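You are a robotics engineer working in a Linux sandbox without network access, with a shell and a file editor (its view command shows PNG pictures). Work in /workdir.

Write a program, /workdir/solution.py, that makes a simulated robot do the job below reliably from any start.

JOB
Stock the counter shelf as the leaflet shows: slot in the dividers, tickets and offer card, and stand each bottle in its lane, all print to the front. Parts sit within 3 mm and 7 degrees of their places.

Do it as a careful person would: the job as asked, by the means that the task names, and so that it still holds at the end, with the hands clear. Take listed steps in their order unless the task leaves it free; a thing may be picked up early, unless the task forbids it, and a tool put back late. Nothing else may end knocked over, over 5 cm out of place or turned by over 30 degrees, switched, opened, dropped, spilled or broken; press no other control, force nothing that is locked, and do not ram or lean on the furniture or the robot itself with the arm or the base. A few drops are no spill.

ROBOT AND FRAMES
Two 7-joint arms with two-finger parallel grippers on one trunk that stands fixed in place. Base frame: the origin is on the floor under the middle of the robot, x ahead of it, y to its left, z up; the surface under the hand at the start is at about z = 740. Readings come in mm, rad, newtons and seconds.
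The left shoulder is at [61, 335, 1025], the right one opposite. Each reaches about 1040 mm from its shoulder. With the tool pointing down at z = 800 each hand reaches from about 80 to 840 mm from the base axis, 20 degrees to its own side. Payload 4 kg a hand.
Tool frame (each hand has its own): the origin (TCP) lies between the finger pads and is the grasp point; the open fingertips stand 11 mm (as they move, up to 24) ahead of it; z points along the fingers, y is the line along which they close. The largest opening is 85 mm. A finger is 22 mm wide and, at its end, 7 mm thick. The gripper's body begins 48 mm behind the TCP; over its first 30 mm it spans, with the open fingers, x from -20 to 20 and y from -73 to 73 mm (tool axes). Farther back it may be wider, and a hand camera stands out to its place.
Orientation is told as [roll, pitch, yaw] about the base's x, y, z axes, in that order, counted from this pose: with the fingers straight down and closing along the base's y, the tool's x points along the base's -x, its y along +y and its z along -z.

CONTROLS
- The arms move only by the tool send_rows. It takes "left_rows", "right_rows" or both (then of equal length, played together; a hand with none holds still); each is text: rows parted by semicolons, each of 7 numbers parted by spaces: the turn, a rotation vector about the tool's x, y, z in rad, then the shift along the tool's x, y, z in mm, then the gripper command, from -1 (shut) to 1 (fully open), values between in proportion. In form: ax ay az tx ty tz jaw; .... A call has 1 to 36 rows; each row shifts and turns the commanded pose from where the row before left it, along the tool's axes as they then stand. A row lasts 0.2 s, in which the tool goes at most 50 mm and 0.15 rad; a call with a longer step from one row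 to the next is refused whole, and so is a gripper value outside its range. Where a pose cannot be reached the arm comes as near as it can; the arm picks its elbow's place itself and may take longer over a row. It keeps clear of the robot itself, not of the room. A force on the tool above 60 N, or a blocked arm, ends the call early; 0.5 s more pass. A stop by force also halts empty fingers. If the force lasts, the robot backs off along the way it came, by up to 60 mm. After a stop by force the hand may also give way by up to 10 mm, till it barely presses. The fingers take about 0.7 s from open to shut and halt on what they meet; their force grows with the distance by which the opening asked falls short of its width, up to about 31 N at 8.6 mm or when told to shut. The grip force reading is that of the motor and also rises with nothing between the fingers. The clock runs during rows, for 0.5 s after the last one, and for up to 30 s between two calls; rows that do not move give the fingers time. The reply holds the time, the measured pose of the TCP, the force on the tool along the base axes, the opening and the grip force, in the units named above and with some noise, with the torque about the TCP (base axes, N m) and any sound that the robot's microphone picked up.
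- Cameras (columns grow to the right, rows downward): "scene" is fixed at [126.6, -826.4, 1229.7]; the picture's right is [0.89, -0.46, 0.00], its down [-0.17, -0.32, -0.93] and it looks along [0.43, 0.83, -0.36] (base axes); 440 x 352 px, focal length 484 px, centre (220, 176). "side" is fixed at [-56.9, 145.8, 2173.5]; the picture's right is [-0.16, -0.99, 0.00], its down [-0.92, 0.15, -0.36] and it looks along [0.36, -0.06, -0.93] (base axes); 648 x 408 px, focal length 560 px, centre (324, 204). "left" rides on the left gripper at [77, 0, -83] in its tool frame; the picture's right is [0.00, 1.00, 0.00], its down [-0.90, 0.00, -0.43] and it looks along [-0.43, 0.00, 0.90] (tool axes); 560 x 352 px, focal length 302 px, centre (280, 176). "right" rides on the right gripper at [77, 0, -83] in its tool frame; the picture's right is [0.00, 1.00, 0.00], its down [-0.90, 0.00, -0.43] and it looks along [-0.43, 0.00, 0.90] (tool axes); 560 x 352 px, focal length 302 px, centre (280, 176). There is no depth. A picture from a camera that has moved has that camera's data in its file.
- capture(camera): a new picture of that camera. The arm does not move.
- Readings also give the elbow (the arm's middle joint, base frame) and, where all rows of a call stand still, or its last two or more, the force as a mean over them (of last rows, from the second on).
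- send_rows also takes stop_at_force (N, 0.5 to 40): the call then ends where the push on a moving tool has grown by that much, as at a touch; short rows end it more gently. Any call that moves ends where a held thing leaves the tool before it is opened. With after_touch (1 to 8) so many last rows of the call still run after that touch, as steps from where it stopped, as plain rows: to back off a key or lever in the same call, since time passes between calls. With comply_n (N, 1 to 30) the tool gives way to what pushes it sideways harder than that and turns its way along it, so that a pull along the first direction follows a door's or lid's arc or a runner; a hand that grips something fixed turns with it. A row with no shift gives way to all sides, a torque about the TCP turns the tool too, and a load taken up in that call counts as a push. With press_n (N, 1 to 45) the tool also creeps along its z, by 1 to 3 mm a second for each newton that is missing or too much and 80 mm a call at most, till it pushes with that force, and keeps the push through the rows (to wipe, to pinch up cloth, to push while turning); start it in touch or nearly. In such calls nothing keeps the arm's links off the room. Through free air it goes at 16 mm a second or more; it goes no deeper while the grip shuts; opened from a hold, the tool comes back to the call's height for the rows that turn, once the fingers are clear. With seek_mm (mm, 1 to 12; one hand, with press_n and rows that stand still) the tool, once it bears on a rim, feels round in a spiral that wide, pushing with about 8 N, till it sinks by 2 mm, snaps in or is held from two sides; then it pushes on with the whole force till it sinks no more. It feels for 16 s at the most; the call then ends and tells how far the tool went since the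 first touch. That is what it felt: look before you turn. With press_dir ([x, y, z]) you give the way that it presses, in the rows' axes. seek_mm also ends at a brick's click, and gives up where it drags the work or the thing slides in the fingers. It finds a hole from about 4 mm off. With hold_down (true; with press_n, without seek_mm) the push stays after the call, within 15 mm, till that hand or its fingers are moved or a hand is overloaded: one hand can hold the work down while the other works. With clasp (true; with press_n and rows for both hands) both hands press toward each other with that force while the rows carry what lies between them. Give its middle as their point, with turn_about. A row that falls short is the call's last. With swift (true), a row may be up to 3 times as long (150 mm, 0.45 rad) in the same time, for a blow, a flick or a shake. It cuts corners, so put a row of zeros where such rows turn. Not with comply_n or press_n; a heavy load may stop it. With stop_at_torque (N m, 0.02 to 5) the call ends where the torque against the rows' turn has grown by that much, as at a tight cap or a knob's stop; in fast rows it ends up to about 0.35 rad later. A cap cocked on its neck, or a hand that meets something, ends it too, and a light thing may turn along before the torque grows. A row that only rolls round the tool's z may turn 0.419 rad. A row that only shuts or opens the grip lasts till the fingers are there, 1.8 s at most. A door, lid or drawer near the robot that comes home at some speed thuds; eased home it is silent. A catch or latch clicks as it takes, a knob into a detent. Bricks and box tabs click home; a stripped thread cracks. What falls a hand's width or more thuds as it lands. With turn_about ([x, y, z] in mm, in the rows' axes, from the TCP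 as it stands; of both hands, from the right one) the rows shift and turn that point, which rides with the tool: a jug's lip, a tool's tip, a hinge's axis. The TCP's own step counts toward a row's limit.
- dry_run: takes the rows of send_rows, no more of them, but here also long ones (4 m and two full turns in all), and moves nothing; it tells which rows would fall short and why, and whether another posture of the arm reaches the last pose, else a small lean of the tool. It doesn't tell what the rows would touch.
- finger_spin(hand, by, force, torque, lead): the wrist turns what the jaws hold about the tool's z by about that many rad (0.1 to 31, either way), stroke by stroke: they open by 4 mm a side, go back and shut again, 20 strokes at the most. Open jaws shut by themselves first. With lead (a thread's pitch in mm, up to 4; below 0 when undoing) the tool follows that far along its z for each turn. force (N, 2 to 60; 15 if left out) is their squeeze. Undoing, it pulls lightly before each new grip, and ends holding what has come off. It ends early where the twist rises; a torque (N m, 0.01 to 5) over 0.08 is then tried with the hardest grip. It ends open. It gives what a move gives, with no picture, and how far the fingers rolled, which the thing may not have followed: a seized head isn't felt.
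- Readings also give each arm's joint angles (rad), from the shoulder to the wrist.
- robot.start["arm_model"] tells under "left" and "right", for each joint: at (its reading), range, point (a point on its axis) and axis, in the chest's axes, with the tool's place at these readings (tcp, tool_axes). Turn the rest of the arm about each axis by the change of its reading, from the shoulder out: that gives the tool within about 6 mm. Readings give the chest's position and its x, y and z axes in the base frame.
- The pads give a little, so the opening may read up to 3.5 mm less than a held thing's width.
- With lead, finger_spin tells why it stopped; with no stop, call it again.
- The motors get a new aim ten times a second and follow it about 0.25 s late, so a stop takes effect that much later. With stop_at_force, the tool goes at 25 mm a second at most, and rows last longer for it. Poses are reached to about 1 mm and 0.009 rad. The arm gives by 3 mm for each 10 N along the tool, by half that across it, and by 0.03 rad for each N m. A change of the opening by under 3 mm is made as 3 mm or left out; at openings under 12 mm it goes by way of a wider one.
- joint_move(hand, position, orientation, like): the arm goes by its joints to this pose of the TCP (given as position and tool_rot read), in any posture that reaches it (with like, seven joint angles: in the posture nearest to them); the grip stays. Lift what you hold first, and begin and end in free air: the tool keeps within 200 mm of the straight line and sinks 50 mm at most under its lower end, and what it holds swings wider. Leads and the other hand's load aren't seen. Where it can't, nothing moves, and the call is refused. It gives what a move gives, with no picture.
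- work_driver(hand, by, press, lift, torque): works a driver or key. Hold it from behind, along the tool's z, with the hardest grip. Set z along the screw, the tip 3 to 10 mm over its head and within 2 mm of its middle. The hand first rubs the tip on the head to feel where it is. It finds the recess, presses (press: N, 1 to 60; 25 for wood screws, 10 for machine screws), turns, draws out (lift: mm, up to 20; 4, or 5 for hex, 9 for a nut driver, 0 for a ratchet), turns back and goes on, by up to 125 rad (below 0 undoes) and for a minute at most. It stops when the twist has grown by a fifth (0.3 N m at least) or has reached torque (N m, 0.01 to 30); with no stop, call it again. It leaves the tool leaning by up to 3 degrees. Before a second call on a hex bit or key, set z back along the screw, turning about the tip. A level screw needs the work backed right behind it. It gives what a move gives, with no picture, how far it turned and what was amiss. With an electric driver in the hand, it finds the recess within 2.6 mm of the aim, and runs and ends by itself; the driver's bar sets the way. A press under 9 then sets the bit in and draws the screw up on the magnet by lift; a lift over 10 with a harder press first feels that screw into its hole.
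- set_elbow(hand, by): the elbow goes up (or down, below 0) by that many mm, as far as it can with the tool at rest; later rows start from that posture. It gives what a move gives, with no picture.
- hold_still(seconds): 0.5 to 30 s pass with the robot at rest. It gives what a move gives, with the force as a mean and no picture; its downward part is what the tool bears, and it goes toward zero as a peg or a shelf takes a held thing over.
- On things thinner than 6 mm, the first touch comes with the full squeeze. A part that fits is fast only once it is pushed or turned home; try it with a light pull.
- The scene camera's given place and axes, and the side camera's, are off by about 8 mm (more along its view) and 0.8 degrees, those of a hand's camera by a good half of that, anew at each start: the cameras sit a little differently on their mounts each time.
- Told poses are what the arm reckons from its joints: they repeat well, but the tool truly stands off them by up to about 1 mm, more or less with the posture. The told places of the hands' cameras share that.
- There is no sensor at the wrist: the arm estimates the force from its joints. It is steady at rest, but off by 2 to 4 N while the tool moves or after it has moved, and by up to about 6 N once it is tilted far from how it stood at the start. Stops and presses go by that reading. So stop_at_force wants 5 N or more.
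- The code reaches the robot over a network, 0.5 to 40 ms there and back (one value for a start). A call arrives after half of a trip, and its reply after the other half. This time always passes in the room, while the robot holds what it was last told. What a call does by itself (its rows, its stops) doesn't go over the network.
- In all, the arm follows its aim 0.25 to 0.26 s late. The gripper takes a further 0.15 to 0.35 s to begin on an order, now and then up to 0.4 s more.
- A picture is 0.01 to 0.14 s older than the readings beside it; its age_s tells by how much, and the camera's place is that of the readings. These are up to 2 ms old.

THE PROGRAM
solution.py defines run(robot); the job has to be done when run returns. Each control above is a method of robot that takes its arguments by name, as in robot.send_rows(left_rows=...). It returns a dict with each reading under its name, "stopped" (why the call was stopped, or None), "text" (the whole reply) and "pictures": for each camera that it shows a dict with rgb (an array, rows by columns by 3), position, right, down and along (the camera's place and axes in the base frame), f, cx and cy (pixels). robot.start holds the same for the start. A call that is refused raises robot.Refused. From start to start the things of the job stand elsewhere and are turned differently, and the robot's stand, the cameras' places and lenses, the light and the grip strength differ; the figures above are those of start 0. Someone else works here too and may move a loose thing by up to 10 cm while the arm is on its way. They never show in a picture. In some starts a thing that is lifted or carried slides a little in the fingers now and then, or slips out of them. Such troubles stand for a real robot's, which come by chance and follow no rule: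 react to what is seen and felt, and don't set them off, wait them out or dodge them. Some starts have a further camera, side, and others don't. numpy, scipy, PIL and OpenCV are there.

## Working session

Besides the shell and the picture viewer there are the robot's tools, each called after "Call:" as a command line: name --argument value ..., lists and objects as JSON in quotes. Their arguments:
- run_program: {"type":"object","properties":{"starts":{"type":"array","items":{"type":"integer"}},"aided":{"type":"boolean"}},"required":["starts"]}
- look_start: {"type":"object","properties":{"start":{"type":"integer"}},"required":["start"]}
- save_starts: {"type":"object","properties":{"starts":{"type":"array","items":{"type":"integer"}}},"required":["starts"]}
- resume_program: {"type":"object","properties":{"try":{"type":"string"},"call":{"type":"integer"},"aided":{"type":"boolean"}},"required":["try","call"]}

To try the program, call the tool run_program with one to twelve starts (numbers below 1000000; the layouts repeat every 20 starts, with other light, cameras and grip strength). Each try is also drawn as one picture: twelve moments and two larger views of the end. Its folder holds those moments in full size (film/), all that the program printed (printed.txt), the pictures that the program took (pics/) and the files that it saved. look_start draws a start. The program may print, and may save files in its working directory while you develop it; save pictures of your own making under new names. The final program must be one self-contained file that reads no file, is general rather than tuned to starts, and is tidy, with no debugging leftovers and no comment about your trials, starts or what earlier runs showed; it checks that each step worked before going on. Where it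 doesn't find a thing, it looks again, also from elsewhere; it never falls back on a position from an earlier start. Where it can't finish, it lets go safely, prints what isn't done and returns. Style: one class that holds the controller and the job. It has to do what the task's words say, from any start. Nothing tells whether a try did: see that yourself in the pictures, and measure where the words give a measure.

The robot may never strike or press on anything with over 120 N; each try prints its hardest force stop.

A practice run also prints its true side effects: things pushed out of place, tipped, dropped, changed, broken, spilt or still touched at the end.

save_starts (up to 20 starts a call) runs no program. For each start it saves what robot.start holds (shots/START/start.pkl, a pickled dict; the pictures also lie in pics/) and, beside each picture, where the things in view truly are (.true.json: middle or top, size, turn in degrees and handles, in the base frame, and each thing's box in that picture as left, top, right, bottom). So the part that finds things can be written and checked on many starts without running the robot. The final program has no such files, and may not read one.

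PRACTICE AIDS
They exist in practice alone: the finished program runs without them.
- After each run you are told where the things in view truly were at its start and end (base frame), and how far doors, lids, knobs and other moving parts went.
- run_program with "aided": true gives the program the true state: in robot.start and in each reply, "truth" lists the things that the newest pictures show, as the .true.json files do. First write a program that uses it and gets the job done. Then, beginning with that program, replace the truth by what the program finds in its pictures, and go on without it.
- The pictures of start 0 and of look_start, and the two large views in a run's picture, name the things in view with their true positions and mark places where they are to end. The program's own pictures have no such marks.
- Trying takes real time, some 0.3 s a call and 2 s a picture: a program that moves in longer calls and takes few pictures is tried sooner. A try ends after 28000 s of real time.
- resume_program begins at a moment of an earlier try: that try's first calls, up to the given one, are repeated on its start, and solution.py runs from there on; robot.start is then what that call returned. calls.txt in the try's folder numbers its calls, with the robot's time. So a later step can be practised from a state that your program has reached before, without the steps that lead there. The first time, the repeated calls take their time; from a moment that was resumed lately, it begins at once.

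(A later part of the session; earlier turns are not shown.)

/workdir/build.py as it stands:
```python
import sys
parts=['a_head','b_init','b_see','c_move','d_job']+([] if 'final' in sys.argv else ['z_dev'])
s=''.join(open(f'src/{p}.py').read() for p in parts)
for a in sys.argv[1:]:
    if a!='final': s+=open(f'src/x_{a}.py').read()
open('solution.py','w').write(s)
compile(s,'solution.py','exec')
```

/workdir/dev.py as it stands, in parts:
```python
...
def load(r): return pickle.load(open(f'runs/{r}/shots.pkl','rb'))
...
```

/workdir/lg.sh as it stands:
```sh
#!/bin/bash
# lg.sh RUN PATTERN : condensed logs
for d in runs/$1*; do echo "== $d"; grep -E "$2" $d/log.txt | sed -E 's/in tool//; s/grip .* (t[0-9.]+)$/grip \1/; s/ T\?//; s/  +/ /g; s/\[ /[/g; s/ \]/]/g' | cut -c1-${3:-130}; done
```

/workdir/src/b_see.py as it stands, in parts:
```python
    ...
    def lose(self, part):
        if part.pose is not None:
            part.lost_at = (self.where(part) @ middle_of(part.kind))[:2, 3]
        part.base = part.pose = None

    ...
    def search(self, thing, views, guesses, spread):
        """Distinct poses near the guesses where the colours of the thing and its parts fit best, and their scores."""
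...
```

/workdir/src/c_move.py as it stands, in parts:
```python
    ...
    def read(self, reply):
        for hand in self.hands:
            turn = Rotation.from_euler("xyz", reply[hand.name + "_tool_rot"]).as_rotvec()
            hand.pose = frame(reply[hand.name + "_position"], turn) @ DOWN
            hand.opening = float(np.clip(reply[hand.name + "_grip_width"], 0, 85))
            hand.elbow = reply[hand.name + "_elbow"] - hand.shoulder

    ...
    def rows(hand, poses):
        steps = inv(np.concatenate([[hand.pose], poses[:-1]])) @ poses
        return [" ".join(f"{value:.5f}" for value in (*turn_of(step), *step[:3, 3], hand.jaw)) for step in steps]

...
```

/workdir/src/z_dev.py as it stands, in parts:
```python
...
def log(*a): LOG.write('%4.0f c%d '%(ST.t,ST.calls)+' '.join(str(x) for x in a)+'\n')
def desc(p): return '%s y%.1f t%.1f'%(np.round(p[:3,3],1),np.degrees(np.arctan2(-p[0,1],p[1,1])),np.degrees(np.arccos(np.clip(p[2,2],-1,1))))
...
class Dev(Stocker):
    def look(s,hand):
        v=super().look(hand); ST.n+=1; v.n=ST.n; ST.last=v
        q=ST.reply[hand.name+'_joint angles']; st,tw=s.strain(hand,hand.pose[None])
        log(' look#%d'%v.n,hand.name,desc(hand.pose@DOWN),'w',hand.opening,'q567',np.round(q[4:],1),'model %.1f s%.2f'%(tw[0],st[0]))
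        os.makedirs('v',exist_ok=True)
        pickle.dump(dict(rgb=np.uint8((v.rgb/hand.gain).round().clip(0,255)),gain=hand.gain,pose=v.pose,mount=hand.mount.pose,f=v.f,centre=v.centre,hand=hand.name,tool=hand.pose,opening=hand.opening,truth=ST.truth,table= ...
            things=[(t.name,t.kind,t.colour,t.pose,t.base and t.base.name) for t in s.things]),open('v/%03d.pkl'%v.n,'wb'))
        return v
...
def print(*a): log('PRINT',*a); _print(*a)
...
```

```bash
cd /workdir && for f in runs/03[012]*/log.txt; do awk '/PICK/{n++; p=$4" "$5} /has lost its part/{printf "%s#%d; ", p, n}' $f; done; echo; sed -i "s/'q567',np.round(q\[4:\],1)/'q',np.round(q,1)/" src/z_dev.py; cat > src/x_drop.py <<'E'

DR=Record(arm=False,rng=np.random.default_rng(int(time.time())))
_move=Dev.move; _pick=Dev.pick; _adv=Dev.advance
def pick(s,part,grip):
    _pick(s,part,grip); DR.arm=not hasattr(part,'dropped') and DR.rng.random()<{'divider':0,'ticket':0,'card':.7,'bottle':.14}[part.kind]
def move(s,hand,poses):
    if not (DR.arm and hand.load and len(poses)>12): return _move(s,hand,poses)
    DR.arm=False; hand.load.dropped=1; k=DR.rng.integers(2,min(len(poses),30)); poses=np.array([*poses,*[poses[-1]]*4])[:k+4]; a=s.rows(hand,poses); hand.jaw=hand.hold.gap/42.5-1
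    s.read(s.robot.send_rows(**{hand.name+'_rows':';'.join(a[:k]+s.rows(hand,poses)[k:])})); log('DROP',hand.load.name,k,desc(poses[k+1]))
    s.lose(hand.load); hand.load=None; raise RuntimeError('dropped')
Dev.pick=pick; Dev.move=move
E
python build.py drop
```

```text
red bottle#24; ticket 1#8; red bottle#11; red bottle#12; red bottle#23; divider 3#2; red bottle#12; divider 1#1; divider 1#1; divider 3#2; ticket 1#9; blue bottle#16; blue bottle#17; red bottle#22; divider 0#4; ticket 1#8; ticket 4#7; red bottle#14; ticket 3#5; ticket 1#9; red bottle#21; red bottle#12; blue bottle#28; ticket 4#7; ticket 0#6; red bottle#10; red bottle#22; ticket 0#6; blue bottle#24; divider 3#2; divider 3#3; green bottle#20; red bottle#23; ticket 4#7; ticket 0#7; ticket 0#8; green bottle#27; red bottle#10; ticket 0#7; ticket 4#9; yellow bottle#19; divider 2#3; red bottle#14; blue bottle#14; green bottle#16; yellow bottle#19; divider 0#4; ticket 3#6; red bottle#14; 
```

Call:
run_program --starts '[70,71,72,73,74,75,76,77,62,63]' --aided true

```text
start 70: the program ran to its end; ended at 2584 s after 1310 calls; force stops 0; side effects: none; picture: runs/033_start70/film.png
truly, at the start (base frame, mm): counter shelf middle [506.0, 52.0, 827.0], turned -84.0 degrees; shelf divider middle [287.0, 143.0, 776.0], turned -81.0 degrees; shelf divider middle [324.0, 149.0, 776.0], turned -81.0 degrees; shelf divider middle [302.0, 42.0, 776.0], turned -81.0 degrees; shelf divider middle [340.0, 48.0, 776.0], turned -81.0 degrees; shelf ticket middle [368.0, -132.0, 768.0], turned -81.0 degrees; shelf ticket middle [318.0, -58.0, 768.0], turned -81.0 degrees; shelf ticket middle [399.0, -86.0, 768.0], turned -81.0 degrees; shelf ticket middle [330.0, -137.0, 768.0], turned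 -81.0 degrees; shelf ticket middle [356.0, -53.0, 768.0], turned -81.0 degrees; special offer card middle [370.0, 104.0, 787.0], turned -81.0 degrees; small toilet gel bottle middle [419.0, -270.0, 819.0], turned -59.0 degrees; small toilet gel bottle middle [521.0, -348.0, 819.0], turned 121.0 degrees; small floor cleaner bottle middle [432.0, -350.0, 819.0], turned -26.0 degrees; small floor cleaner bottle middle [586.0, -237.0, 819.0], turned -114.0 degrees; small dish liquid bottle middle [503.0, -253.0, 819.0], turned 51.0 degrees
truly, at the end (base frame, mm): counter shelf middle [506.0, 52.0, 827.0], turned -84.0 degrees; shelf divider middle [516.0, -49.0, 776.0], turned 6.0 degrees; shelf divider middle [496.0, 154.0, 776.0], turned 6.0 degrees; shelf divider middle [509.0, 19.0, 776.0], turned 6.0 degrees; shelf divider middle [503.0, 86.0, 776.0], turned 6.0 degrees; shelf ticket middle [426.0, 180.0, 768.0], turned -84.0 degrees; shelf ticket middle [433.0, 114.0, 768.0], turned -84.0 degrees; shelf ticket middle [440.0, 46.0, 768.0], turned -84.0 degrees; shelf ticket middle [452.0, -89.0, 768.0], turned -84.0 degrees; shelf ticket middle [445.0, -22.0, 768.0], turned -84.0 degrees; special offer card middle [572.0, 60.0, 940.0], turned -84.0 degrees; small toilet gel bottle middle [513.0, 189.0, 823.0], turned -84.0 degrees; small toilet gel bottle middle [472.0, 185.0, 823.0], turned -84.0 degrees; small floor cleaner bottle middle [478.0, 120.0, 823.0], turned -84.0 degrees; small floor cleaner bottle middle [520.0, 123.0, 823.0], turned -85.0 degrees; small dish liquid bottle middle [525.0, 55.0, 823.0], turned -87.0 degrees
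Setback: the left hand has lost its part
Setback: the right hand has lost its part
Setback: dropped
Setback: the left hand has lost its part
Setback: the left hand finds no way
Setback: dropped
Setback: the fingers missed the card 0
Setback: the left hand has lost its part
Setback: the left hand has lost its part
Setback: the fingers missed the card 0

start 71: the program ran to its end; ended at 2938 s after 1415 calls; force stops 0; side effects: none; picture: runs/033_start71/film.png
truly, at the start (base frame, mm): counter shelf middle [503.0, 23.0, 827.0], turned -87.0 degrees; shelf divider middle [306.0, 137.0, 776.0], turned -87.0 degrees; shelf divider middle [344.0, 138.0, 776.0], turned -87.0 degrees; shelf divider middle [311.0, 35.0, 776.0], turned -87.0 degrees; shelf divider middle [349.0, 37.0, 776.0], turned -87.0 degrees; shelf ticket middle [358.0, -145.0, 768.0], turned -87.0 degrees; shelf ticket middle [316.0, -67.0, 768.0], turned -87.0 degrees; shelf ticket middle [394.0, -104.0, 768.0], turned -87.0 degrees; shelf ticket middle [320.0, -147.0, 768.0], turned -87.0 degrees; shelf ticket middle [354.0, -65.0, 768.0], turned -87.0 degrees; special offer card middle [385.0, 89.0, 787.0], turned -87.0 degrees; small toilet gel bottle middle [414.0, -263.0, 819.0], turned -65.0 degrees; small toilet gel bottle middle [507.0, -351.0, 819.0], turned 115.0 degrees; small floor cleaner bottle middle [413.0, -369.0, 819.0], turned 11.0 degrees; small floor cleaner bottle middle [584.0, -249.0, 819.0], turned -120.0 degrees; small dish liquid bottle middle [499.0, -256.0, 819.0], turned 45.0 degrees
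truly, at the end (base frame, mm): counter shelf middle [503.0, 23.0, 827.0], turned -87.0 degrees; shelf divider middle [509.0, -79.0, 776.0], turned 3.0 degrees; shelf divider middle [496.0, 125.0, 776.0], turned 3.0 degrees; shelf divider middle [505.0, -11.0, 776.0], turned 4.0 degrees; shelf divider middle [501.0, 57.0, 776.0], turned 3.0 degrees; shelf ticket middle [431.0, 154.0, 768.0], turned -87.0 degrees; shelf ticket middle [435.0, 88.0, 768.0], turned -87.0 degrees; shelf ticket middle [439.0, 18.0, 768.0], turned -87.0 degrees; shelf ticket middle [445.0, -117.0, 768.0], turned -87.0 degrees; shelf ticket middle [441.0, -48.0, 768.0], turned -87.0 degrees; special offer card middle [422.0, 69.0, 771.0], turned -87.0 degrees; small toilet gel bottle middle [515.0, 160.0, 823.0], turned -87.0 degrees; small toilet gel bottle middle [473.0, 158.0, 823.0], turned -87.0 degrees; small floor cleaner bottle middle [478.0, 90.0, 823.0], turned -86.0 degrees; small floor cleaner bottle middle [519.0, 92.0, 823.0], turned -87.0 degrees; small dish liquid bottle middle [524.0, 24.0, 823.0], turned -87.0 degrees
Setback: dropped
Setback: dropped
Setback: dropped
Setback: no finger gets at the card 0
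Setback: no finger gets at the card 0
Setback: no finger gets at the card 0
Setback: no finger gets at the card 0
Setback: no finger gets at the card 0
Setback: no finger gets at the card 0
Setback: no finger gets at the card 0
Setback: no finger gets at the card 0
Setback: no finger gets at the card 0
Setback: no finger gets at the card 0
Setback: no finger gets at the card 0
Setback: no finger gets at the card 0
Setback: no finger gets at the card 0
Setback: no finger gets at the card 0
Setback: no finger gets at the card 0
Stopped, as there were too many setbacks. Not done: card.

start 72: the program ran to its end; ended at 2284 s after 1068 calls; force stops 0; side effects: none; picture: runs/033_start72/film.png
truly, at the start (base frame, mm): counter shelf middle [576.0, -69.0, 827.0], turned -88.0 degrees; shelf divider middle [385.0, 119.0, 776.0], turned -96.0 degrees; shelf divider middle [423.0, 115.0, 776.0], turned -96.0 degrees; shelf divider middle [374.0, 18.0, 776.0], turned -96.0 degrees; shelf divider middle [412.0, 14.0, 776.0], turned -96.0 degrees; shelf ticket middle [393.0, -167.0, 768.0], turned -96.0 degrees; shelf ticket middle [364.0, -84.0, 768.0], turned -96.0 degrees; shelf ticket middle [435.0, -132.0, 768.0], turned -96.0 degrees; shelf ticket middle [355.0, -163.0, 768.0], turned -96.0 degrees; shelf ticket middle [402.0, -88.0, 768.0], turned -96.0 degrees; special offer card middle [455.0, 60.0, 787.0], turned -96.0 degrees; small toilet gel bottle middle [424.0, -311.0, 819.0], turned -73.0 degrees; small toilet gel bottle middle [504.0, -411.0, 819.0], turned 107.0 degrees; small floor cleaner bottle middle [419.0, -407.0, 819.0], turned -18.0 degrees; small floor cleaner bottle middle [589.0, -328.0, 819.0], turned 56.0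 degrees; small dish liquid bottle middle [509.0, -315.0, 819.0], turned 37.0 degrees
truly, at the end (base frame, mm): counter shelf middle [576.0, -69.0, 827.0], turned -88.0 degrees; shelf divider middle [578.0, -172.0, 776.0], turned 2.0 degrees; shelf divider middle [576.0, -104.0, 776.0], turned 2.0 degrees; shelf divider middle [575.0, -36.0, 776.0], turned 2.0 degrees; shelf divider middle [572.0, 33.0, 776.0], turned 2.0 degrees; shelf ticket middle [506.0, 65.0, 768.0], turned -88.0 degrees; shelf ticket middle [507.0, -3.0, 768.0], turned -89.0 degrees; shelf ticket middle [510.0, -72.0, 768.0], turned -88.0 degrees; shelf ticket middle [514.0, -207.0, 768.0], turned -88.0 degrees; shelf ticket middle [512.0, -139.0, 768.0], turned -88.0 degrees; special offer card middle [767.0, -74.0, 741.0], turned -60.0 degrees; small toilet gel bottle middle [593.0, 69.0, 823.0], turned -89.0 degrees; small toilet gel bottle middle [551.0, 65.0, 823.0], turned -88.0 degrees; small floor cleaner bottle middle [552.0, -2.0, 823.0], turned -89.0 degrees; small floor cleaner bottle middle [595.0, -1.0, 823.0], turned -88.0 degrees; small dish liquid bottle middle [595.0, -69.0, 823.0], turned -88.0 degrees
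Setback: dropped
Setback: dropped
Setback: no finger gets at the card 0
Setback: no finger gets at the card 0
Setback: no finger gets at the card 0
Setback: no finger gets at the card 0
Setback: no finger gets at the card 0
Setback: no finger gets at the card 0
Setback: no finger gets at the card 0
Setback: no finger gets at the card 0
Setback: no finger gets at the card 0
Setback: no finger gets at the card 0
Setback: no finger gets at the card 0
Setback: no finger gets at the card 0
Setback: no finger gets at the card 0
Setback: no finger gets at the card 0
Setback: no finger gets at the card 0
Stopped, as there were too many setbacks. Not done: card.

start 73: the program ran to its end; ended at 3487 s after 1892 calls; force stops 0; side effects: none; picture: runs/033_start73/film.png
truly, at the start (base frame, mm): counter shelf middle [519.0, -15.0, 827.0], turned -101.0 degrees; shelf divider middle [343.0, 156.0, 776.0], turned -97.0 degrees; shelf divider middle [380.0, 152.0, 776.0], turned -97.0 degrees; shelf divider middle [331.0, 55.0, 776.0], turned -97.0 degrees; shelf divider middle [368.0, 51.0, 776.0], turned -97.0 degrees; shelf ticket middle [347.0, -130.0, 768.0], turned -97.0 degrees; shelf ticket middle [319.0, -46.0, 768.0], turned -97.0 degrees; shelf ticket middle [390.0, -95.0, 768.0], turned -97.0 degrees; shelf ticket middle [310.0, -126.0, 768.0], turned -97.0 degrees; shelf ticket middle [357.0, -51.0, 768.0], turned -97.0 degrees; special offer card middle [412.0, 97.0, 787.0], turned -97.0 degrees; small toilet gel bottle middle [381.0, -271.0, 819.0], turned -72.0 degrees; small toilet gel bottle middle [461.0, -357.0, 819.0], turned -81.0 degrees; small floor cleaner bottle middle [380.0, -382.0, 819.0], turned -29.0 degrees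; small floor cleaner bottle middle [551.0, -277.0, 819.0], turned -127.0 degrees; small dish liquid bottle middle [466.0, -274.0, 819.0], turned 38.0 degrees
truly, at the end (base frame, mm): counter shelf middle [519.0, -15.0, 827.0], turned -101.0 degrees; shelf divider middle [500.0, -122.0, 776.0], turned -11.0 degrees; shelf divider middle [538.0, 85.0, 776.0], turned -11.0 degrees; shelf divider middle [514.0, -49.0, 776.0], turned -11.0 degrees; shelf divider middle [525.0, 18.0, 776.0], turned -10.0 degrees; shelf ticket middle [480.0, 130.0, 768.0], turned -101.0 degrees; shelf ticket middle [467.0, 64.0, 768.0], turned -101.0 degrees; shelf ticket middle [455.0, -3.0, 768.0], turned -101.0 degrees; shelf ticket middle [430.0, -137.0, 768.0], turned -100.0 degrees; shelf ticket middle [442.0, -70.0, 768.0], turned -101.0 degrees; special offer card middle [585.0, -28.0, 940.0], turned -101.0 degrees; small toilet gel bottle middle [565.0, 113.0, 823.0], turned -101.0 degrees; small toilet gel bottle middle [524.0, 124.0, 823.0], turned -100.0 degrees; small floor cleaner bottle middle [512.0, 57.0, 823.0], turned -101.0 degrees; small floor cleaner bottle middle [552.0, 47.0, 823.0], turned -100.0 degrees; small dish liquid bottle middle [541.0, -20.0, 823.0], turned -100.0 degrees
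Setback: the divider 0 does not go into its place
Setback: the divider 0 is not seen in the right hand
Setback: the divider 0 is not seen in the right hand
Setback: the divider 0 is not seen in the right hand
Setback: the divider 0 is not seen in the right hand
Setback: the divider 0 is not seen in the right hand
Setback: the divider 0 is not seen in the right hand
Setback: the divider 0 is not seen in the right hand
Setback: the divider 0 is not seen in the right hand
Setback: the divider 0 does not go into its place
Setback: the red bottle 4 does not go into its place
Setback: dropped
Setback: the left hand finds no way
Setback: dropped
Setback: the fingers missed the green bottle 6
Setback: the green bottle 6 does not go into its place
Setback: the right hand missed the green bottle 6

start 74: the program ran to its end; ended at 2199 s after 1046 calls; force stops 0; side effects: none; picture: runs/033_start74/film.png
truly, at the start (base frame, mm): counter shelf middle [557.0, 57.0, 827.0], turned -80.0 degrees; shelf divider middle [332.0, 202.0, 776.0], turned -89.0 degrees; shelf divider middle [370.0, 203.0, 776.0], turned -89.0 degrees; shelf divider middle [334.0, 100.0, 776.0], turned -89.0 degrees; shelf divider middle [372.0, 101.0, 776.0], turned -89.0 degrees; shelf ticket middle [376.0, -81.0, 768.0], turned -89.0 degrees; shelf ticket middle [337.0, -2.0, 768.0], turned -89.0 degrees; shelf ticket middle [413.0, -41.0, 768.0], turned -89.0 degrees; shelf ticket middle [338.0, -82.0, 768.0], turned -89.0 degrees; shelf ticket middle [375.0, -1.0, 768.0], turned -89.0 degrees; special offer card middle [409.0, 152.0, 787.0], turned -89.0 degrees; small toilet gel bottle middle [428.0, -210.0, 819.0], turned 79.0 degrees; small toilet gel bottle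 middle [517.0, -311.0, 819.0], turned 116.0 degrees; small floor cleaner bottle middle [432.0, -300.0, 819.0], turned 156.0 degrees; small floor cleaner bottle middle [592.0, -207.0, 819.0], turned -119.0 degrees; small dish liquid bottle middle [507.0, -215.0, 819.0], turned 46.0 degrees
truly, at the end (base frame, mm): counter shelf middle [557.0, 57.0, 827.0], turned -80.0 degrees; shelf divider middle [576.0, -43.0, 776.0], turned 11.0 degrees; shelf divider middle [538.0, 157.0, 776.0], turned 10.0 degrees; shelf divider middle [562.0, 23.0, 776.0], turned 10.0 degrees; shelf divider middle [550.0, 90.0, 776.0], turned 10.0 degrees; shelf ticket middle [467.0, 179.0, 768.0], turned -80.0 degrees; shelf ticket middle [480.0, 111.0, 768.0], turned -80.0 degrees; shelf ticket middle [492.0, 45.0, 768.0], turned -80.0 degrees; special offer card middle [409.0, 152.0, 787.0], turned -89.0 degrees; small toilet gel bottle middle [553.0, 192.0, 823.0], turned -80.0 degrees; small toilet gel bottle middle [516.0, -311.0, 819.0], turned 116.0 degrees; small floor cleaner bottle middle [432.0, -303.0, 819.0], turned 159.0 degrees; small floor cleaner bottle middle [565.0, 126.0, 823.0], turned -80.0 degrees; small dish liquid bottle middle [449.0, -20.0, 788.0], turned 85.0 degrees; small dish liquid bottle middle [601.0, -302.0, 819.0], turned -164.0 degrees; small bathroom cleaner bottle middle [589.0, -8.0, 823.0], turned -79.0 degrees
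Setback: dropped
Setback: the fingers met something at the red bottle 9
Setback: the fingers met something at the red bottle 9
Setback: the red bottle 3 is not as it was
Setback: dropped
Setback: dropped
Setback: the right hand missed the yellow bottle 7
Setback: the right hand missed the yellow bottle 7
Setback: the right hand finds no way
Setback: the right hand missed the yellow bottle 7
Setback: the right hand missed the yellow bottle 7
Setback: the right hand finds no way
Setback: the right hand missed the yellow bottle 7
Setback: the right hand missed the yellow bottle 7
Setback: the right hand missed the yellow bottle 7
Setback: the right hand missed the yellow bottle 7
Setback: the right hand missed the yellow bottle 7
Setback: the right hand missed the yellow bottle 7
Setback: the right hand missed the yellow bottle 7
Setback: the right hand missed the yellow bottle 7
Setback: the right hand missed the yellow bottle 7
Stopped, as there were too many setbacks. Not done: yellow bottle, red bottle, red bottle, blue bottle, green bottle, yellow bottle, card.

start 75: the program ran to its end; ended at 2688 s after 1234 calls; force stops 0; side effects: none; picture: runs/033_start75/film.png
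truly, at the start (base frame, mm): counter shelf middle [502.0, 32.0, 827.0], turned -96.0 degrees; shelf divider middle [302.0, 166.0, 776.0], turned -95.0 degrees; shelf divider middle [339.0, 163.0, 776.0], turned -95.0 degrees; shelf divider middle [293.0, 64.0, 776.0], turned -95.0 degrees; shelf divider middle [331.0, 61.0, 776.0], turned -95.0 degrees; shelf ticket middle [317.0, -120.0, 768.0], turned -95.0 degrees; shelf ticket middle [285.0, -37.0, 768.0], turned -95.0 degrees; shelf ticket middle [358.0, -83.0, 768.0], turned -95.0 degrees; shelf ticket middle [279.0, -117.0, 768.0], turned -95.0 degrees; shelf ticket middle [323.0, -40.0, 768.0], turned -95.0 degrees; special offer card middle [373.0, 109.0, 787.0], turned -95.0 degrees; small toilet gel bottle middle [331.0, -263.0, 819.0], turned 175.0 degrees; small toilet gel bottle middle [410.0, -360.0, 819.0], turned 102.0 degrees; small floor cleaner bottle middle [326.0, -349.0, 819.0], turned -23.0 degrees; small floor cleaner bottle middle [517.0, -287.0, 819.0], turned 73.0 degrees; small dish liquid bottle middle [431.0, -274.0, 819.0], turned -6.0 degrees
truly, at the end (base frame, mm): counter shelf middle [502.0, 32.0, 827.0], turned -96.0 degrees; shelf divider middle [492.0, -70.0, 776.0], turned -6.0 degrees; shelf divider middle [513.0, 133.0, 776.0], turned -6.0 degrees; shelf divider middle [499.0, -2.0, 776.0], turned -6.0 degrees; shelf divider middle [505.0, 65.0, 776.0], turned -6.0 degrees; shelf ticket middle [450.0, 175.0, 768.0], turned -96.0 degrees; shelf ticket middle [443.0, 106.0, 768.0], turned -96.0 degrees; shelf ticket middle [436.0, 38.0, 768.0], turned -96.0 degrees; shelf ticket middle [422.0, -97.0, 768.0], turned -96.0 degrees; shelf ticket middle [429.0, -29.0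, 768.0], turned -96.0 degrees; special offer card middle [372.0, 108.0, 787.0], turned -96.0 degrees; small toilet gel bottle middle [383.0, -140.0, 757.0], turned 177.0 degrees; small toilet gel bottle middle [537.0, 165.0, 823.0], turned -96.0 degrees; small floor cleaner bottle middle [325.0, -360.0, 819.0], turned -21.0 degrees; small floor cleaner bottle middle [530.0, 96.0, 823.0], turned -96.0 degrees; small dish liquid bottle middle [523.0, 30.0, 823.0], turned -95.0 degrees
Setback: dropped
Setback: the fingers met something at the blue bottle 5
Setback: the left hand cannot make room
Setback: the fingers met something at the blue bottle 5
Setback: the fingers met something at the blue bottle 5
Setback: the fingers met something at the blue bottle 5
Setback: the fingers met something at the blue bottle 5
Setback: the fingers met something at the blue bottle 5
Setback: the fingers met something at the blue bottle 5
Setback: the fingers met something at the blue bottle 5
Setback: the fingers met something at the blue bottle 5
Setback: the fingers met something at the blue bottle 5
Setback: the fingers met something at the blue bottle 5
Setback: the fingers met something at the blue bottle 5
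Setback: the fingers met something at the blue bottle 5
Setback: the fingers met something at the blue bottle 5
Stopped, as there were too many setbacks. Not done: blue bottle, green bottle, yellow bottle, card.

start 76: the program ran to its end; ended at 2652 s after 1303 calls; force stops 0; side effects: none; picture: runs/033_start76/film.png
truly, at the start (base frame, mm): counter shelf middle [634.0, 38.0, 827.0], turned -84.0 degrees; shelf divider middle [414.0, 179.0, 776.0], turned -89.0 degrees; shelf divider middle [452.0, 180.0, 776.0], turned -89.0 degrees; shelf divider middle [416.0, 77.0, 776.0], turned -89.0 degrees; shelf divider middle [454.0, 78.0, 776.0], turned -89.0 degrees; shelf ticket middle [458.0, -104.0, 768.0], turned -89.0 degrees; shelf ticket middle [418.0, -25.0, 768.0], turned -89.0 degrees; shelf ticket middle [495.0, -63.0, 768.0], turned -89.0 degrees; shelf ticket middle [420.0, -105.0, 768.0], turned -89.0 degrees; shelf ticket middle [456.0, -24.0, 768.0], turned -89.0 degrees; special offer card middle [491.0, 130.0, 787.0], turned -89.0 degrees; small toilet gel bottle middle [511.0, -220.0, 819.0], turned 99.0 degrees; small toilet gel bottle middle [615.0, -319.0, 819.0], turned 108.0 degrees; small floor cleaner bottle middle [513.0, -329.0, 819.0], turned -13.0 degrees; small floor cleaner bottle middle [679.0, -227.0, 819.0], turned -123.0 degrees; small dish liquid bottle middle [594.0, -230.0, 819.0], turned 42.0 degrees
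truly, at the end (base frame, mm): counter shelf middle [634.0, 38.0, 827.0], turned -84.0 degrees; shelf divider middle [646.0, -64.0, 776.0], turned 6.0 degrees; shelf divider middle [623.0, 139.0, 776.0], turned 6.0 degrees; shelf divider middle [637.0, 4.0, 776.0], turned -173.0 degrees; shelf divider middle [630.0, 71.0, 776.0], turned 6.0 degrees; shelf ticket middle [553.0, 165.0, 768.0], turned -84.0 degrees; shelf ticket middle [561.0, 98.0, 768.0], turned -84.0 degrees; shelf ticket middle [569.0, 31.0, 768.0], turned -84.0 degrees; shelf ticket middle [584.0, -104.0, 768.0], turned -84.0 degrees; shelf ticket middle [576.0, -37.0, 768.0], turned -84.0 degrees; special offer card middle [491.0, 130.0, 787.0], turned -89.0 degrees; small toilet gel bottle middle [639.0, 175.0, 823.0], turned -84.0 degrees; small toilet gel bottle middle [599.0, 169.0, 823.0], turned -84.0 degrees; small floor cleaner bottle middle [607.0, 102.0, 823.0], turned -83.0 degrees; small floor cleaner bottle middle [648.0, 107.0, 823.0], turned -83.0 degrees; small dish liquid bottle middle [656.0, 41.0, 823.0], turned -83.0 degrees
Setback: the left hand has lost its part
Setback: the left hand fell short by 402 mm
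Setback: the right hand has lost its part
Setback: dropped
Setback: the yellow bottle 7 is not as it was
Setback: the yellow bottle 7 is not as it was
Setback: the yellow bottle 7 is not as it was
Setback: the yellow bottle 7 is not as it was
Setback: the yellow bottle 7 is not as it was
Setback: the yellow bottle 7 is not as it was
Setback: the yellow bottle 7 is not as it was
Setback: the yellow bottle 7 is not as it was
Setback: the yellow bottle 7 is not as it was
Setback: the yellow bottle 7 is not as it was
Setback: the yellow bottle 7 is not as it was
Stopped, as there were too many setbacks. Not done: yellow bottle, card.

start 77: the program ran to its end; ended at 1760 s after 988 calls; force stops 0; side effects: none; picture: runs/033_start77/film.png
truly, at the start (base frame, mm): counter shelf middle [477.0, 80.0, 827.0], turned -97.0 degrees; shelf divider middle [262.0, 223.0, 776.0], turned -88.0 degrees; shelf divider middle [300.0, 224.0, 776.0], turned -88.0 degrees; shelf divider middle [265.0, 121.0, 776.0], turned -88.0 degrees; shelf divider middle [303.0, 122.0, 776.0], turned -88.0 degrees; shelf ticket middle [309.0, -60.0, 768.0], turned -88.0 degrees; shelf ticket middle [268.0, 19.0, 768.0], turned -88.0 degrees; shelf ticket middle [346.0, -19.0, 768.0], turned -88.0 degrees; shelf ticket middle [271.0, -61.0, 768.0], turned -88.0 degrees; shelf ticket middle [306.0, 20.0, 768.0], turned -88.0 degrees; special offer card middle [340.0, 174.0, 787.0], turned -88.0 degrees; small toilet gel bottle middle [333.0, -183.0, 819.0], turned -69.0 degrees; small toilet gel bottle middle [419.0, -278.0, 819.0], turned 111.0 degrees; small floor cleaner bottle middle [337.0, -292.0, 819.0], turned 22.0 degrees; small floor cleaner bottle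 middle [503.0, -181.0, 819.0], turned -124.0 degrees; small dish liquid bottle middle [418.0, -182.0, 819.0], turned 41.0 degrees
truly, at the end (base frame, mm): counter shelf middle [477.0, 80.0, 827.0], turned -97.0 degrees; shelf divider middle [465.0, -21.0, 776.0], turned -7.0 degrees; shelf divider middle [489.0, 182.0, 776.0], turned -7.0 degrees; shelf divider middle [473.0, 46.0, 776.0], turned -7.0 degrees; shelf divider middle [481.0, 114.0, 776.0], turned -7.0 degrees; shelf ticket middle [428.0, 224.0, 768.0], turned -97.0 degrees; shelf ticket middle [420.0, 156.0, 768.0], turned -97.0 degrees; shelf ticket middle [411.0, 88.0, 768.0], turned -97.0 degrees; shelf ticket middle [395.0, -47.0, 768.0], turned -97.0 degrees; shelf ticket middle [402.0, 21.0, 768.0], turned -97.0 degrees; special offer card middle [543.0, 72.0, 940.0], turned -97.0 degrees; small toilet gel bottle middle [514.0, 214.0, 823.0], turned -92.0 degrees; small toilet gel bottle middle [471.0, 218.0, 823.0], turned -97.0 degrees; small floor cleaner bottle middle [464.0, 151.0, 823.0], turned -97.0 degrees; small floor cleaner bottle middle [507.0, 146.0, 823.0], turned -96.0 degrees; small dish liquid bottle middle [497.0, 78.0, 823.0], turned -96.0 degrees
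Setback: the left hand has lost its part
Setback: dropped
Setback: dropped
Setback: dropped
Setback: the left hand has lost its part

start 62: the program ran to its end; ended at 2816 s after 1248 calls; force stops 0; side effects: none; picture: runs/033_start62/film.png
truly, at the start (base frame, mm): counter shelf middle [596.0, 27.0, 827.0], turned -85.0 degrees; shelf divider middle [381.0, 161.0, 776.0], turned -88.0 degrees; shelf divider middle [418.0, 162.0, 776.0], turned -88.0 degrees; shelf divider middle [384.0, 59.0, 776.0], turned -88.0 degrees; shelf divider middle [422.0, 60.0, 776.0], turned -88.0 degrees; shelf ticket middle [427.0, -122.0, 768.0], turned -88.0 degrees; shelf ticket middle [387.0, -43.0, 768.0], turned -88.0 degrees; shelf ticket middle [464.0, -81.0, 768.0], turned -88.0 degrees; shelf ticket middle [389.0, -123.0, 768.0], turned -88.0 degrees; shelf ticket middle [425.0, -42.0, 768.0], turned -88.0 degrees; special offer card middle [458.0, 112.0, 787.0], turned -88.0 degrees; small toilet gel bottle middle [449.0, -236.0, 819.0], turned -24.0 degrees; small toilet gel bottle middle [551.0, -337.0, 819.0], turned 111.0 degrees; small floor cleaner bottle middle [466.0, -338.0, 819.0], turned -14.0 degrees; small floor cleaner bottle middle [634.0, -240.0, 819.0], turned -124.0 degrees; small dish liquid bottle middle [549.0, -241.0, 819.0], turned 41.0 degrees
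truly, at the end (base frame, mm): counter shelf middle [596.0, 27.0, 827.0], turned -85.0 degrees; shelf divider middle [605.0, -74.0, 776.0], turned 5.0 degrees; shelf divider middle [586.0, 129.0, 776.0], turned 5.0 degrees; shelf divider middle [599.0, -7.0, 776.0], turned 5.0 degrees; shelf divider middle [594.0, 61.0, 776.0], turned 5.0 degrees; shelf ticket middle [518.0, 157.0, 768.0], turned -85.0 degrees; shelf ticket middle [524.0, 89.0, 768.0], turned -85.0 degrees; shelf ticket middle [530.0, 22.0, 768.0], turned -85.0 degrees; shelf ticket middle [543.0, -114.0, 768.0], turned -85.0 degrees; shelf ticket middle [537.0, -46.0, 768.0], turned -85.0 degrees; special offer card middle [455.0, 112.0, 787.0], turned -89.0 degrees; small toilet gel bottle middle [604.0, 166.0, 823.0], turned -83.0 degrees; small toilet gel bottle middle [551.0, -337.0, 819.0], turned 111.0 degrees; small floor cleaner bottle middle [466.0, -338.0, 819.0], turned -14.0 degrees; small floor cleaner bottle middle [610.0, 98.0, 823.0], turned -84.0 degrees; small dish liquid bottle middle [617.0, 29.0, 823.0], turned -85.0 degrees
Setback: dropped
Setback: the fingers met something at the red bottle 3
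Setback: the fingers met something at the red bottle 3
Setback: the fingers met something at the red bottle 3
Setback: the fingers met something at the red bottle 3
Setback: the fingers met something at the red bottle 3
Setback: the fingers met something at the red bottle 3
Setback: the fingers met something at the red bottle 3
Setback: the fingers met something at the red bottle 3
Setback: the fingers met something at the red bottle 3
Setback: the fingers met something at the red bottle 3
Setback: the fingers met something at the red bottle 3
Setback: the fingers met something at the red bottle 3
Setback: the fingers met something at the red bottle 3
Stopped, as there were too many setbacks. Not done: red bottle, blue bottle, green bottle, yellow bottle, card.

start 63: the program ran to its end; ended at 2797 s after 1673 calls; force stops 0; side effects: none; picture: runs/033_start63/film.png
truly, at the start (base frame, mm): counter shelf middle [519.0, -35.0, 827.0], turned -77.0 degrees; shelf divider middle [303.0, 84.0, 776.0], turned -86.0 degrees; shelf divider middle [341.0, 87.0, 776.0], turned -86.0 degrees; shelf divider middle [310.0, -18.0, 776.0], turned -86.0 degrees; shelf divider middle [348.0, -15.0, 776.0], turned -86.0 degrees; shelf ticket middle [361.0, -196.0, 768.0], turned -86.0 degrees; shelf ticket middle [317.0, -119.0, 768.0], turned -86.0 degrees; shelf ticket middle [396.0, -154.0, 768.0], turned -86.0 degrees; shelf ticket middle [323.0, -199.0, 768.0], turned -86.0 degrees; shelf ticket middle [355.0, -117.0, 768.0], turned -86.0 degrees; special offer card middle [382.0, 39.0, 787.0], turned -86.0 degrees; small toilet gel bottle middle [386.0, -336.0, 819.0], turned -68.0 degrees; small toilet gel bottle middle [475.0, -429.0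, 819.0], turned 112.0 degrees; small floor cleaner bottle middle [396.0, -450.0, 819.0], turned 86.0 degrees; small floor cleaner bottle middle [556.0, -329.0, 819.0], turned -123.0 degrees; small dish liquid bottle middle [455.0, -310.0, 819.0], turned -140.0 degrees
truly, at the end (base frame, mm): counter shelf middle [519.0, -35.0, 827.0], turned -77.0 degrees; shelf divider middle [542.0, -134.0, 776.0], turned 13.0 degrees; shelf divider middle [497.0, 65.0, 776.0], turned 13.0 degrees; shelf divider middle [528.0, -68.0, 776.0], turned 13.0 degrees; shelf divider middle [512.0, -1.0, 776.0], turned 13.0 degrees; shelf ticket middle [425.0, 82.0, 768.0], turned -77.0 degrees; shelf ticket middle [440.0, 17.0, 768.0], turned -77.0 degrees; shelf ticket middle [455.0, -50.0, 768.0], turned -77.0 degrees; shelf ticket middle [486.0, -182.0, 768.0], turned -77.0 degrees; shelf ticket middle [471.0, -117.0, 768.0], turned -77.0 degrees; special offer card middle [380.0, 39.0, 787.0], turned -86.0 degrees; small toilet gel bottle middle [509.0, 102.0, 823.0], turned -77.0 degrees; small toilet gel bottle middle [468.0, 92.0, 823.0], turned -76.0 degrees; small floor cleaner bottle middle [396.0, -450.0, 819.0], turned 86.0 degrees; small floor cleaner bottle middle [524.0, 35.0, 823.0], turned -77.0 degrees; small dish liquid bottle middle [540.0, -31.0, 823.0], turned -77.0 degrees
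Setback: dropped
Setback: the left hand has lost its part
Stopped, as there were too many setbacks. Not done: blue bottle, green bottle, yellow bottle, card.
```

```bash
cd /workdir; python - <<'E'
import re,glob,numpy as np
o=[]
for f in sorted(glob.glob('runs/03[0123]*/log.txt')):
    for l in open(f):
        if 'PICK' in l: p=np.array(re.search(r'\[(.*?)\]',l)[1].split(),float); k=l.split()[3]; k='b' if 'bottle' in l else k[0]
        if 'held w' in l or 'TAKEN' in l or 'HANDED' in l: t0=float(l.split()[0])
        if 'left the tool' in l:
            q=np.array(eval(re.search(r'\[\[(.*?)\]\]',l)[1])); o.append((k,round(float(np.linalg.norm((q-p)[:2]))),round(q[2]-p[2]),round(float(l.split()[0])-t0)))
for k in 'bdtc': print(k,' '.join('%d/%d/%ds'%x[1:] for x in sorted(o) if x[0]==k))
E
./lg.sh 033_start73 "PICK|LOWER|PRINT|EXAM|INSPECT|DROP|LOCATE|TAKEN|HANDED" 130 | head -60
```

```text
b 1/106/1s 2/90/2s 2/107/2s 2/116/2s 3/138/2s 5/109/2s 6/96/2s 6/104/2s 6/107/2s 6/108/2s 7/97/1s 7/104/2s 8/103/1s 8/110/2s 9/96/2s 9/104/1s 10/83/1s 10/84/2s 66/110/2s 68/136/1s 68/142/2s 69/105/2s 69/111/2s 70/138/2s 70/167/2s 71/181/3s 82/-68/267s 264/371/173s
d 0/131/1s 1/137/1s 3/193/3s 5/194/3s 31/194/4s 37/-24/64s 69/183/4s 133/193/11s 206/201/45s 225/183/13s 337/181/7s
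t 0/112/1s 0/127/2s 1/91/1s 1/103/1s 1/104/2s 1/108/1s 1/126/1s 2/118/2s 3/106/1s 3/111/2s 3/114/1s 3/136/2s 3/147/2s 9/190/2s 72/188/3s 113/191/3s 138/189/3s
c 0/112/2s 253/158/3s 288/-42/177s 292/-59/260s
== runs/033_start73
 59 c38 PICK divider 1 None left 0.00 [380.4 152.4 793.7] y-6.7 t0.0 grip t0.0
 133 c64 LOWER -0.2 Terr [0.4 -0.4 0.2] 0 tt0
 143 c69 INSPECT divider 1 True [0. -0. 0.1] [0. -0.1 -0.] Terr [0.3 -0.1 0.2] 0 tt0 real 688 cpu 97
 143 c69 PICK divider 3 None right 0.00 [368.6 50.5 794.2] y-6.7 t0.0 grip t0.0
 193 c99 LOWER 3.0 Terr [0.1 0.6 3.2] -0 tt0
 202 c104 INSPECT divider 3 True [-0. 0.8 0.1] [0. 0.1 0.] Terr [-0.2 0.2 0.3] -1 tt0 real 804 cpu 99
 202 c104 PICK divider 2 None right 0.00 [331. 55.6 794.2] y-6.7 t0.0 grip t11.2
 236 c125 LOWER -0.5 Terr [0.1 0.4 -0.3] 0 tt0
 246 c130 INSPECT divider 2 True [0. -0.4 -0.1] [-0. 0.5 -0.] Terr [-0.2 0.1 0.1] 0 tt0 real 899 cpu 100
 246 c130 PICK divider 0 None right 0.00 [343.2 157. 794.] y-6.8 t0.0 grip t0.0
 282 c154 LOWER 26.1 Terr [-1.1 0.3 26.3] -0 tt1
 300 c167 LOWER 27.3 Terr [-0.8 0.5 27.5] 1 tt0
 317 c180 LOWER 46.3 Terr [0.4 0.6 27.5] 0 tt3
 335 c193 LOWER 40.5 Terr [0.2 1.4 27.7] 0 tt3
 362 c210 LOWER 40.5 Terr [5.2 2.2 28.7] -0 tt12
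 376 c220 LOWER 40.1 Terr [7.1 1.4 28.4] 0 tt15
 394 c233 LOWER 38.4 Terr [6.8 1.4 28.6] -0 tt16
 394 c233 PRINT Setback: the divider 0 does not go into its place
 415 c242 PRINT Setback: the divider 0 is not seen in the right hand
 444 c253 PRINT Setback: the divider 0 is not seen in the right hand
 474 c264 PRINT Setback: the divider 0 is not seen in the right hand
 508 c276 PRINT Setback: the divider 0 is not seen in the right hand
 539 c287 PRINT Setback: the divider 0 is not seen in the right hand
 572 c298 PRINT Setback: the divider 0 is not seen in the right hand
 606 c310 PRINT Setback: the divider 0 is not seen in the right hand
 640 c322 PRINT Setback: the divider 0 is not seen in the right hand
 673 c334 EXAMINE right 2.8 True [0. 4.4 -21.3] [15. 0. 0.] Terr [-3.3 -6.4 3.9] -0 tt53 #56
 710 c351 LOWER 36.2 Terr [-1.5 2.4 7.3] 0 tt6
 727 c364 LOWER 36.4 Terr [-1.3 2. 6.6] 0 tt7
 745 c377 LOWER 46.1 Terr [-1.1 2.9 7.3] 0 tt8
 762 c390 LOWER 44.0 Terr [-2.6 4.9 6.1] -0 tt11
 779 c403 LOWER 42.7 Terr [-2.9 5.2 5.9] 0 tt13
 796 c416 LOWER 39.7 Terr [-3.7 5.8 4.9] 0 tt16
 814 c429 LOWER 39.1 Terr [-3.6 6.3 5.3] 0 tt17
 830 c440 LOWER 37.7 Terr [-4.4 7.2 4.8] 1 tt18
 830 c440 PRINT Setback: the divider 0 does not go into its place
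 850 c448 EXAMINE right 2.8 True [-0. -4.2 -3.6] [-14. -0. -0.] Terr [1.6 -4. -0.] 1 tt42 #74
 884 c464 LOWER 33.5 Terr [-0.2 4.1 1.6] 1 tt7
 900 c475 LOWER 32.2 Terr [-0.6 4.2 1.3] 1 tt9
 920 c488 LOWER 0.6 Terr [0.5 7.3 1.7] 0 tt15
 938 c497 INSPECT divider 0 True [0.1 -0.7 0.2] [0. 0.4 -0.] Terr [1.5 5.5 2.4] 5 tt27 real 2466 cpu 189
 938 c497 PICK ticket 3 blue left 0.00 [346.8 -130. 777.7] y-6.9 t0.0 grip t0.0
 990 c525 LOWER -0.5 Terr [-0.7 -0.2 -0.7] 0 tt1
1000 c530 INSPECT ticket 3 True [-0.1 0.1 -0.2] [0. 0.5 -0.] Terr [-0.1 -0.4 -0.4] 0 tt0 real 2587 cpu 190
1000 c530 PICK ticket 0 green left 0.00 [318.9 -46.6 777.7] y-6.9 t0.0 grip t0.0
1034 c550 LOWER -0.4 Terr [-0.6 -0.4 -0.6] 0 tt0
1043 c555 INSPECT ticket 0 True [-0.2 0.5 -0.5] [0. 0.3 -0.] Terr [0.3 -0.4 -0.8] 0 tt0 real 2678 cpu 191
1043 c555 PICK ticket 4 yellow left 0.00 [389.4 -95.6 777.8] y-7.0 t0.0 grip t0.0
1078 c576 LOWER -0.3 Terr [-0.6 -0.5 -0.5] -0 tt0
1088 c581 INSPECT ticket 4 True [-0.1 0.2 -0.4] [0. -0.1 -0.] Terr [-0.1 -0.5 -0.6] 0 tt0 real 2769 cpu 193
1088 c581 PICK ticket 1 red left 0.00 [356. -51.2 777.6] y-7.0 t0.0 grip t0.0
1162 c616 LOWER 0.1 Terr [-0.5 -0.4 -0.1] 0 tt0
1172 c621 INSPECT ticket 1 True [-0.1 0.3 -0.2] [0. 0.2 -0.] Terr [0.5 -0. -0.5] 0 tt0 real 2980 cpu 210
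1172 c621 PICK ticket 2 red left 0.00 [308.7 -126.1 777.7] y-6.9 t0.0 grip t11.2
1207 c643 LOWER -0.2 Terr [0. 0. -0.5] -0 tt0
1217 c648 INSPECT ticket 2 True [-0.1 -0.1 -0.2] [-0. -0. 0.] Terr [-0.2 -0. -0.4] -1 tt0 real 3071 cpu 211
1217 c648 PICK red bottle 4 red left 0.26 [556. 267.4 760.3] y-90.8 t90.0 grip t70.0
1259 c670 LOWER 0.1
1263 c672 PICK red bottle 4 red left 0.47 [556.8 327.1 882.4] y-100.0 t0.0 grip t22.5
```

```bash
cd /workdir && ./lg.sh 033_start63 "PICK|LOWER|PRINT|EXAM|INSPECT|DROP|LOCATE|TAKEN|HANDED|flipped" 140 | tail -52 | sed 's/real.*//' | grep -v LOWER; ./lg.sh 033_start77 "PICK|PRINT|EXAM|INSPECT|DROP|LOCATE|TAKEN|HANDED|flipped" 140 | sed 's/real.*//' | grep -E "blue|DROP|PRINT"
```

```text
1182 c652 PICK red bottle 8 red left 0.61 [391.2 270.6 882.4] y-100.0 t0.0 grip t22.5
1238 c690 INSPECT red bottle 8 True [1.3 0.6 0.] [-0. 0. -0.] 
1238 c690 PICK blue bottle 0 blue right 0.05 [476.6 -429.7 881.8] y-157.8 t0.1 grip t11.2
1296 c725 INSPECT blue bottle 0 False [-0.1 -0.8 0.] [0. 0. -3.6] Terr [0.9 -0.3 0.1] 0 tt0 
1296 c725 PICK blue bottle 0 blue left 0.11 [469.9 92.7 887.1] y9.3 t0.0 grip t0.0
1409 c790 INSPECT blue bottle 0 False [0.2 1.4 -0.] [0. 0. -1.1] Terr [0.1 0.5 0.1] -0 tt0 
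1409 c790 PICK blue bottle 0 blue left 0.11 [469.1 94.5 887.1] y11.9 t0.0 grip t0.0
1508 c853 INSPECT blue bottle 0 False [-0.8 0.3 -0.2] [0. 0. 0.2] Terr [-0.7 0.4 -0.1] 0 tt0 
1508 c853 PICK blue bottle 0 blue left 0.11 [468.3 93.4 886.9] y13.2 t0.0 grip t0.0
1607 c912 INSPECT blue bottle 0 False [1.3 1.6 -0.2] [0. 0. -0.2] Terr [0.2 0. -0.1] -0 tt0 
1607 c912 PICK blue bottle 0 blue left 0.11 [470.2 95. 886.9] y12.7 t0.0 grip t0.0
1703 c975 INSPECT blue bottle 0 False [-0.3 0.1 -0.2] [0. 0. 0.8] Terr [-0.3 0.2 -0.1] 1 tt0 
1703 c975 PICK blue bottle 0 blue left 0.11 [468.7 93.2 886.9] y13.7 t0.0 grip t0.0
1807 c1039 INSPECT blue bottle 0 False [-1.6 0.5 -0.1] [0. 0. -3.4] Terr [-0.2 0.3 0.] 1 tt0 
1807 c1039 PICK blue bottle 0 blue left 0.11 [467.8 93.3 887.] y9.5 t0.0 grip t0.0
1908 c1102 INSPECT blue bottle 0 False [1.1 0.7 -0.2] [0. 0. -0.7] Terr [0.4 -0.1 -0.1] 0 tt0 
1908 c1102 PICK blue bottle 0 blue left 0.11 [470.4 93.9 886.9] y12.2 t0.0 grip t0.0
2001 c1162 INSPECT blue bottle 0 False [-0.4 0.2 -0.3] [0. 0. -0.] Terr [-0.2 0.2 -0.2] -0 tt0 
2001 c1162 PICK blue bottle 0 blue left 0.11 [468.7 93.1 886.8] y12.9 t0.0 grip t0.0
2099 c1225 INSPECT blue bottle 0 False [1.4 0.8 -0.3] [0. 0. -0.6] Terr [-0.5 -0. -0.1] 0 tt0 
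2099 c1225 PICK blue bottle 0 blue left 0.11 [470.5 94. 886.9] y12.3 t0.0 grip t0.0
2191 c1289 INSPECT blue bottle 0 False [-0.6 3.6 -0.4] [0. 0. 0.] Terr [-0.2 0.4 -0.3] -0 tt0 
2191 c1289 PICK blue bottle 0 blue left 0.11 [467.8 96.4 886.7] y12.9 t0.0 grip t0.0
2294 c1352 INSPECT blue bottle 0 False [0.6 0.6 0.1] [0. 0. 2.7] Terr [-0.3 -0.2 0.2] -0 tt0 
2294 c1352 PICK blue bottle 0 blue left 0.11 [469.7 93.8 887.2] y15.6 t0.0 grip t0.0
2391 c1415 INSPECT blue bottle 0 False [1.2 3.3 -0.5] [0. 0. 0.8] Terr [-0.3 0.6 -0.4] -0 tt0 
2391 c1415 PICK blue bottle 0 blue left 0.11 [469.6 96.6 886.6] y13.7 t0.0 grip t0.0
2490 c1478 INSPECT blue bottle 0 False [0.3 -0.1 -0.2] [0. 0. 0.3] Terr [0.6 -0.1 -0.1] 0 tt0 
2490 c1478 PICK blue bottle 0 blue left 0.11 [469.5 92.9 886.9] y13.2 t0.0 grip t0.0
2586 c1541 INSPECT blue bottle 0 False [-0.1 0.5 0.1] [0. 0. 0.3] Terr [0. -0.3 0.2] 0 tt0 
2586 c1541 PICK blue bottle 0 blue left 0.11 [469. 93.7 887.2] y13.2 t0.0 grip t0.0
2691 c1604 INSPECT blue bottle 0 False [0.9 0.1 0.1] [0. 0. -0.8] Terr [0.1 0.5 0.2] -1 tt0 
2691 c1604 PICK blue bottle 0 blue left 0.11 [470.1 93.5 887.2] y12.2 t0.0 grip t0.0
2790 c1667 INSPECT blue bottle 0 False [-0.6 -0.5 -0.7] [0. 0. 0.4] Terr [0.8 0.7 -0.7] -1 tt0 
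2790 c1667 PRINT Stopped, as there were too many setbacks. Not done: blue bottle, green bottle, yellow bottle, card.
 294 c159 PICK ticket 3 blue left 0.00 [308.9 -60. 778.] y1.8 t0.0 grip t11.2
 414 c230 PRINT Setback: the left hand has lost its part
 743 c426 DROP red bottle 9 12 [517.1 352.7 1082.1] y111.3 t168.6
 743 c426 PRINT Setback: dropped
 893 c500 PICK blue bottle 5 blue left 0.07 [332.8 -183.3 882.9] y20.6 t0.0 grip t11.2
 943 c529 INSPECT blue bottle 5 False [0. 1. 0.] [-0. 0. -3.6] Terr [-0.3 -0.3 0.3] -2 tt0 
 943 c529 PICK blue bottle 5 blue left 0.07 [513.7 213.7 887.3] y-10.6 t0.0 grip t0.0
 989 c555 INSPECT blue bottle 5 True [-0.4 1. 0.] [-0. 0. 3.3] Terr [0.5 -0.4 0.4] -2 tt0 
1330 c741 PICK blue bottle 0 blue right 0.12 [419. -278.9 882.4] y-159.4 t0.0 grip t22.5
1362 c759 DROP blue bottle 0 7 [421.5 -272.7 1077.7] y65.6 t157.3
1362 c759 PRINT Setback: dropped
1381 c767 PICK blue bottle 0 blue right 0.05 [420.5 -279.2 882.1] y-159.3 t0.1 grip t22.5
1440 c799 INSPECT blue bottle 0 True [-1.5 -0.4 0.] [0. 0. -0.6] Terr [-0.5 -0.3 0.2] -1 tt0 
1645 c911 INSPECT blue bottle 5 True [-0.3 1. -0.3] [0. 0. 3.5] Terr [-0.4 -0.5 -0.] -1 tt0 
1660 c918 INSPECT blue bottle 0 True [-1.5 -0.3 0.] [0. 0. -0.6] Terr [-0.3 -0. 0.4] -1 tt0 
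1687 c936 DROP card 0 2 [338.8 173.8 893.6] y91.8 t179.7
1687 c936 PRINT Setback: dropped
1710 c953 PRINT Setback: the left hand has lost its part
```

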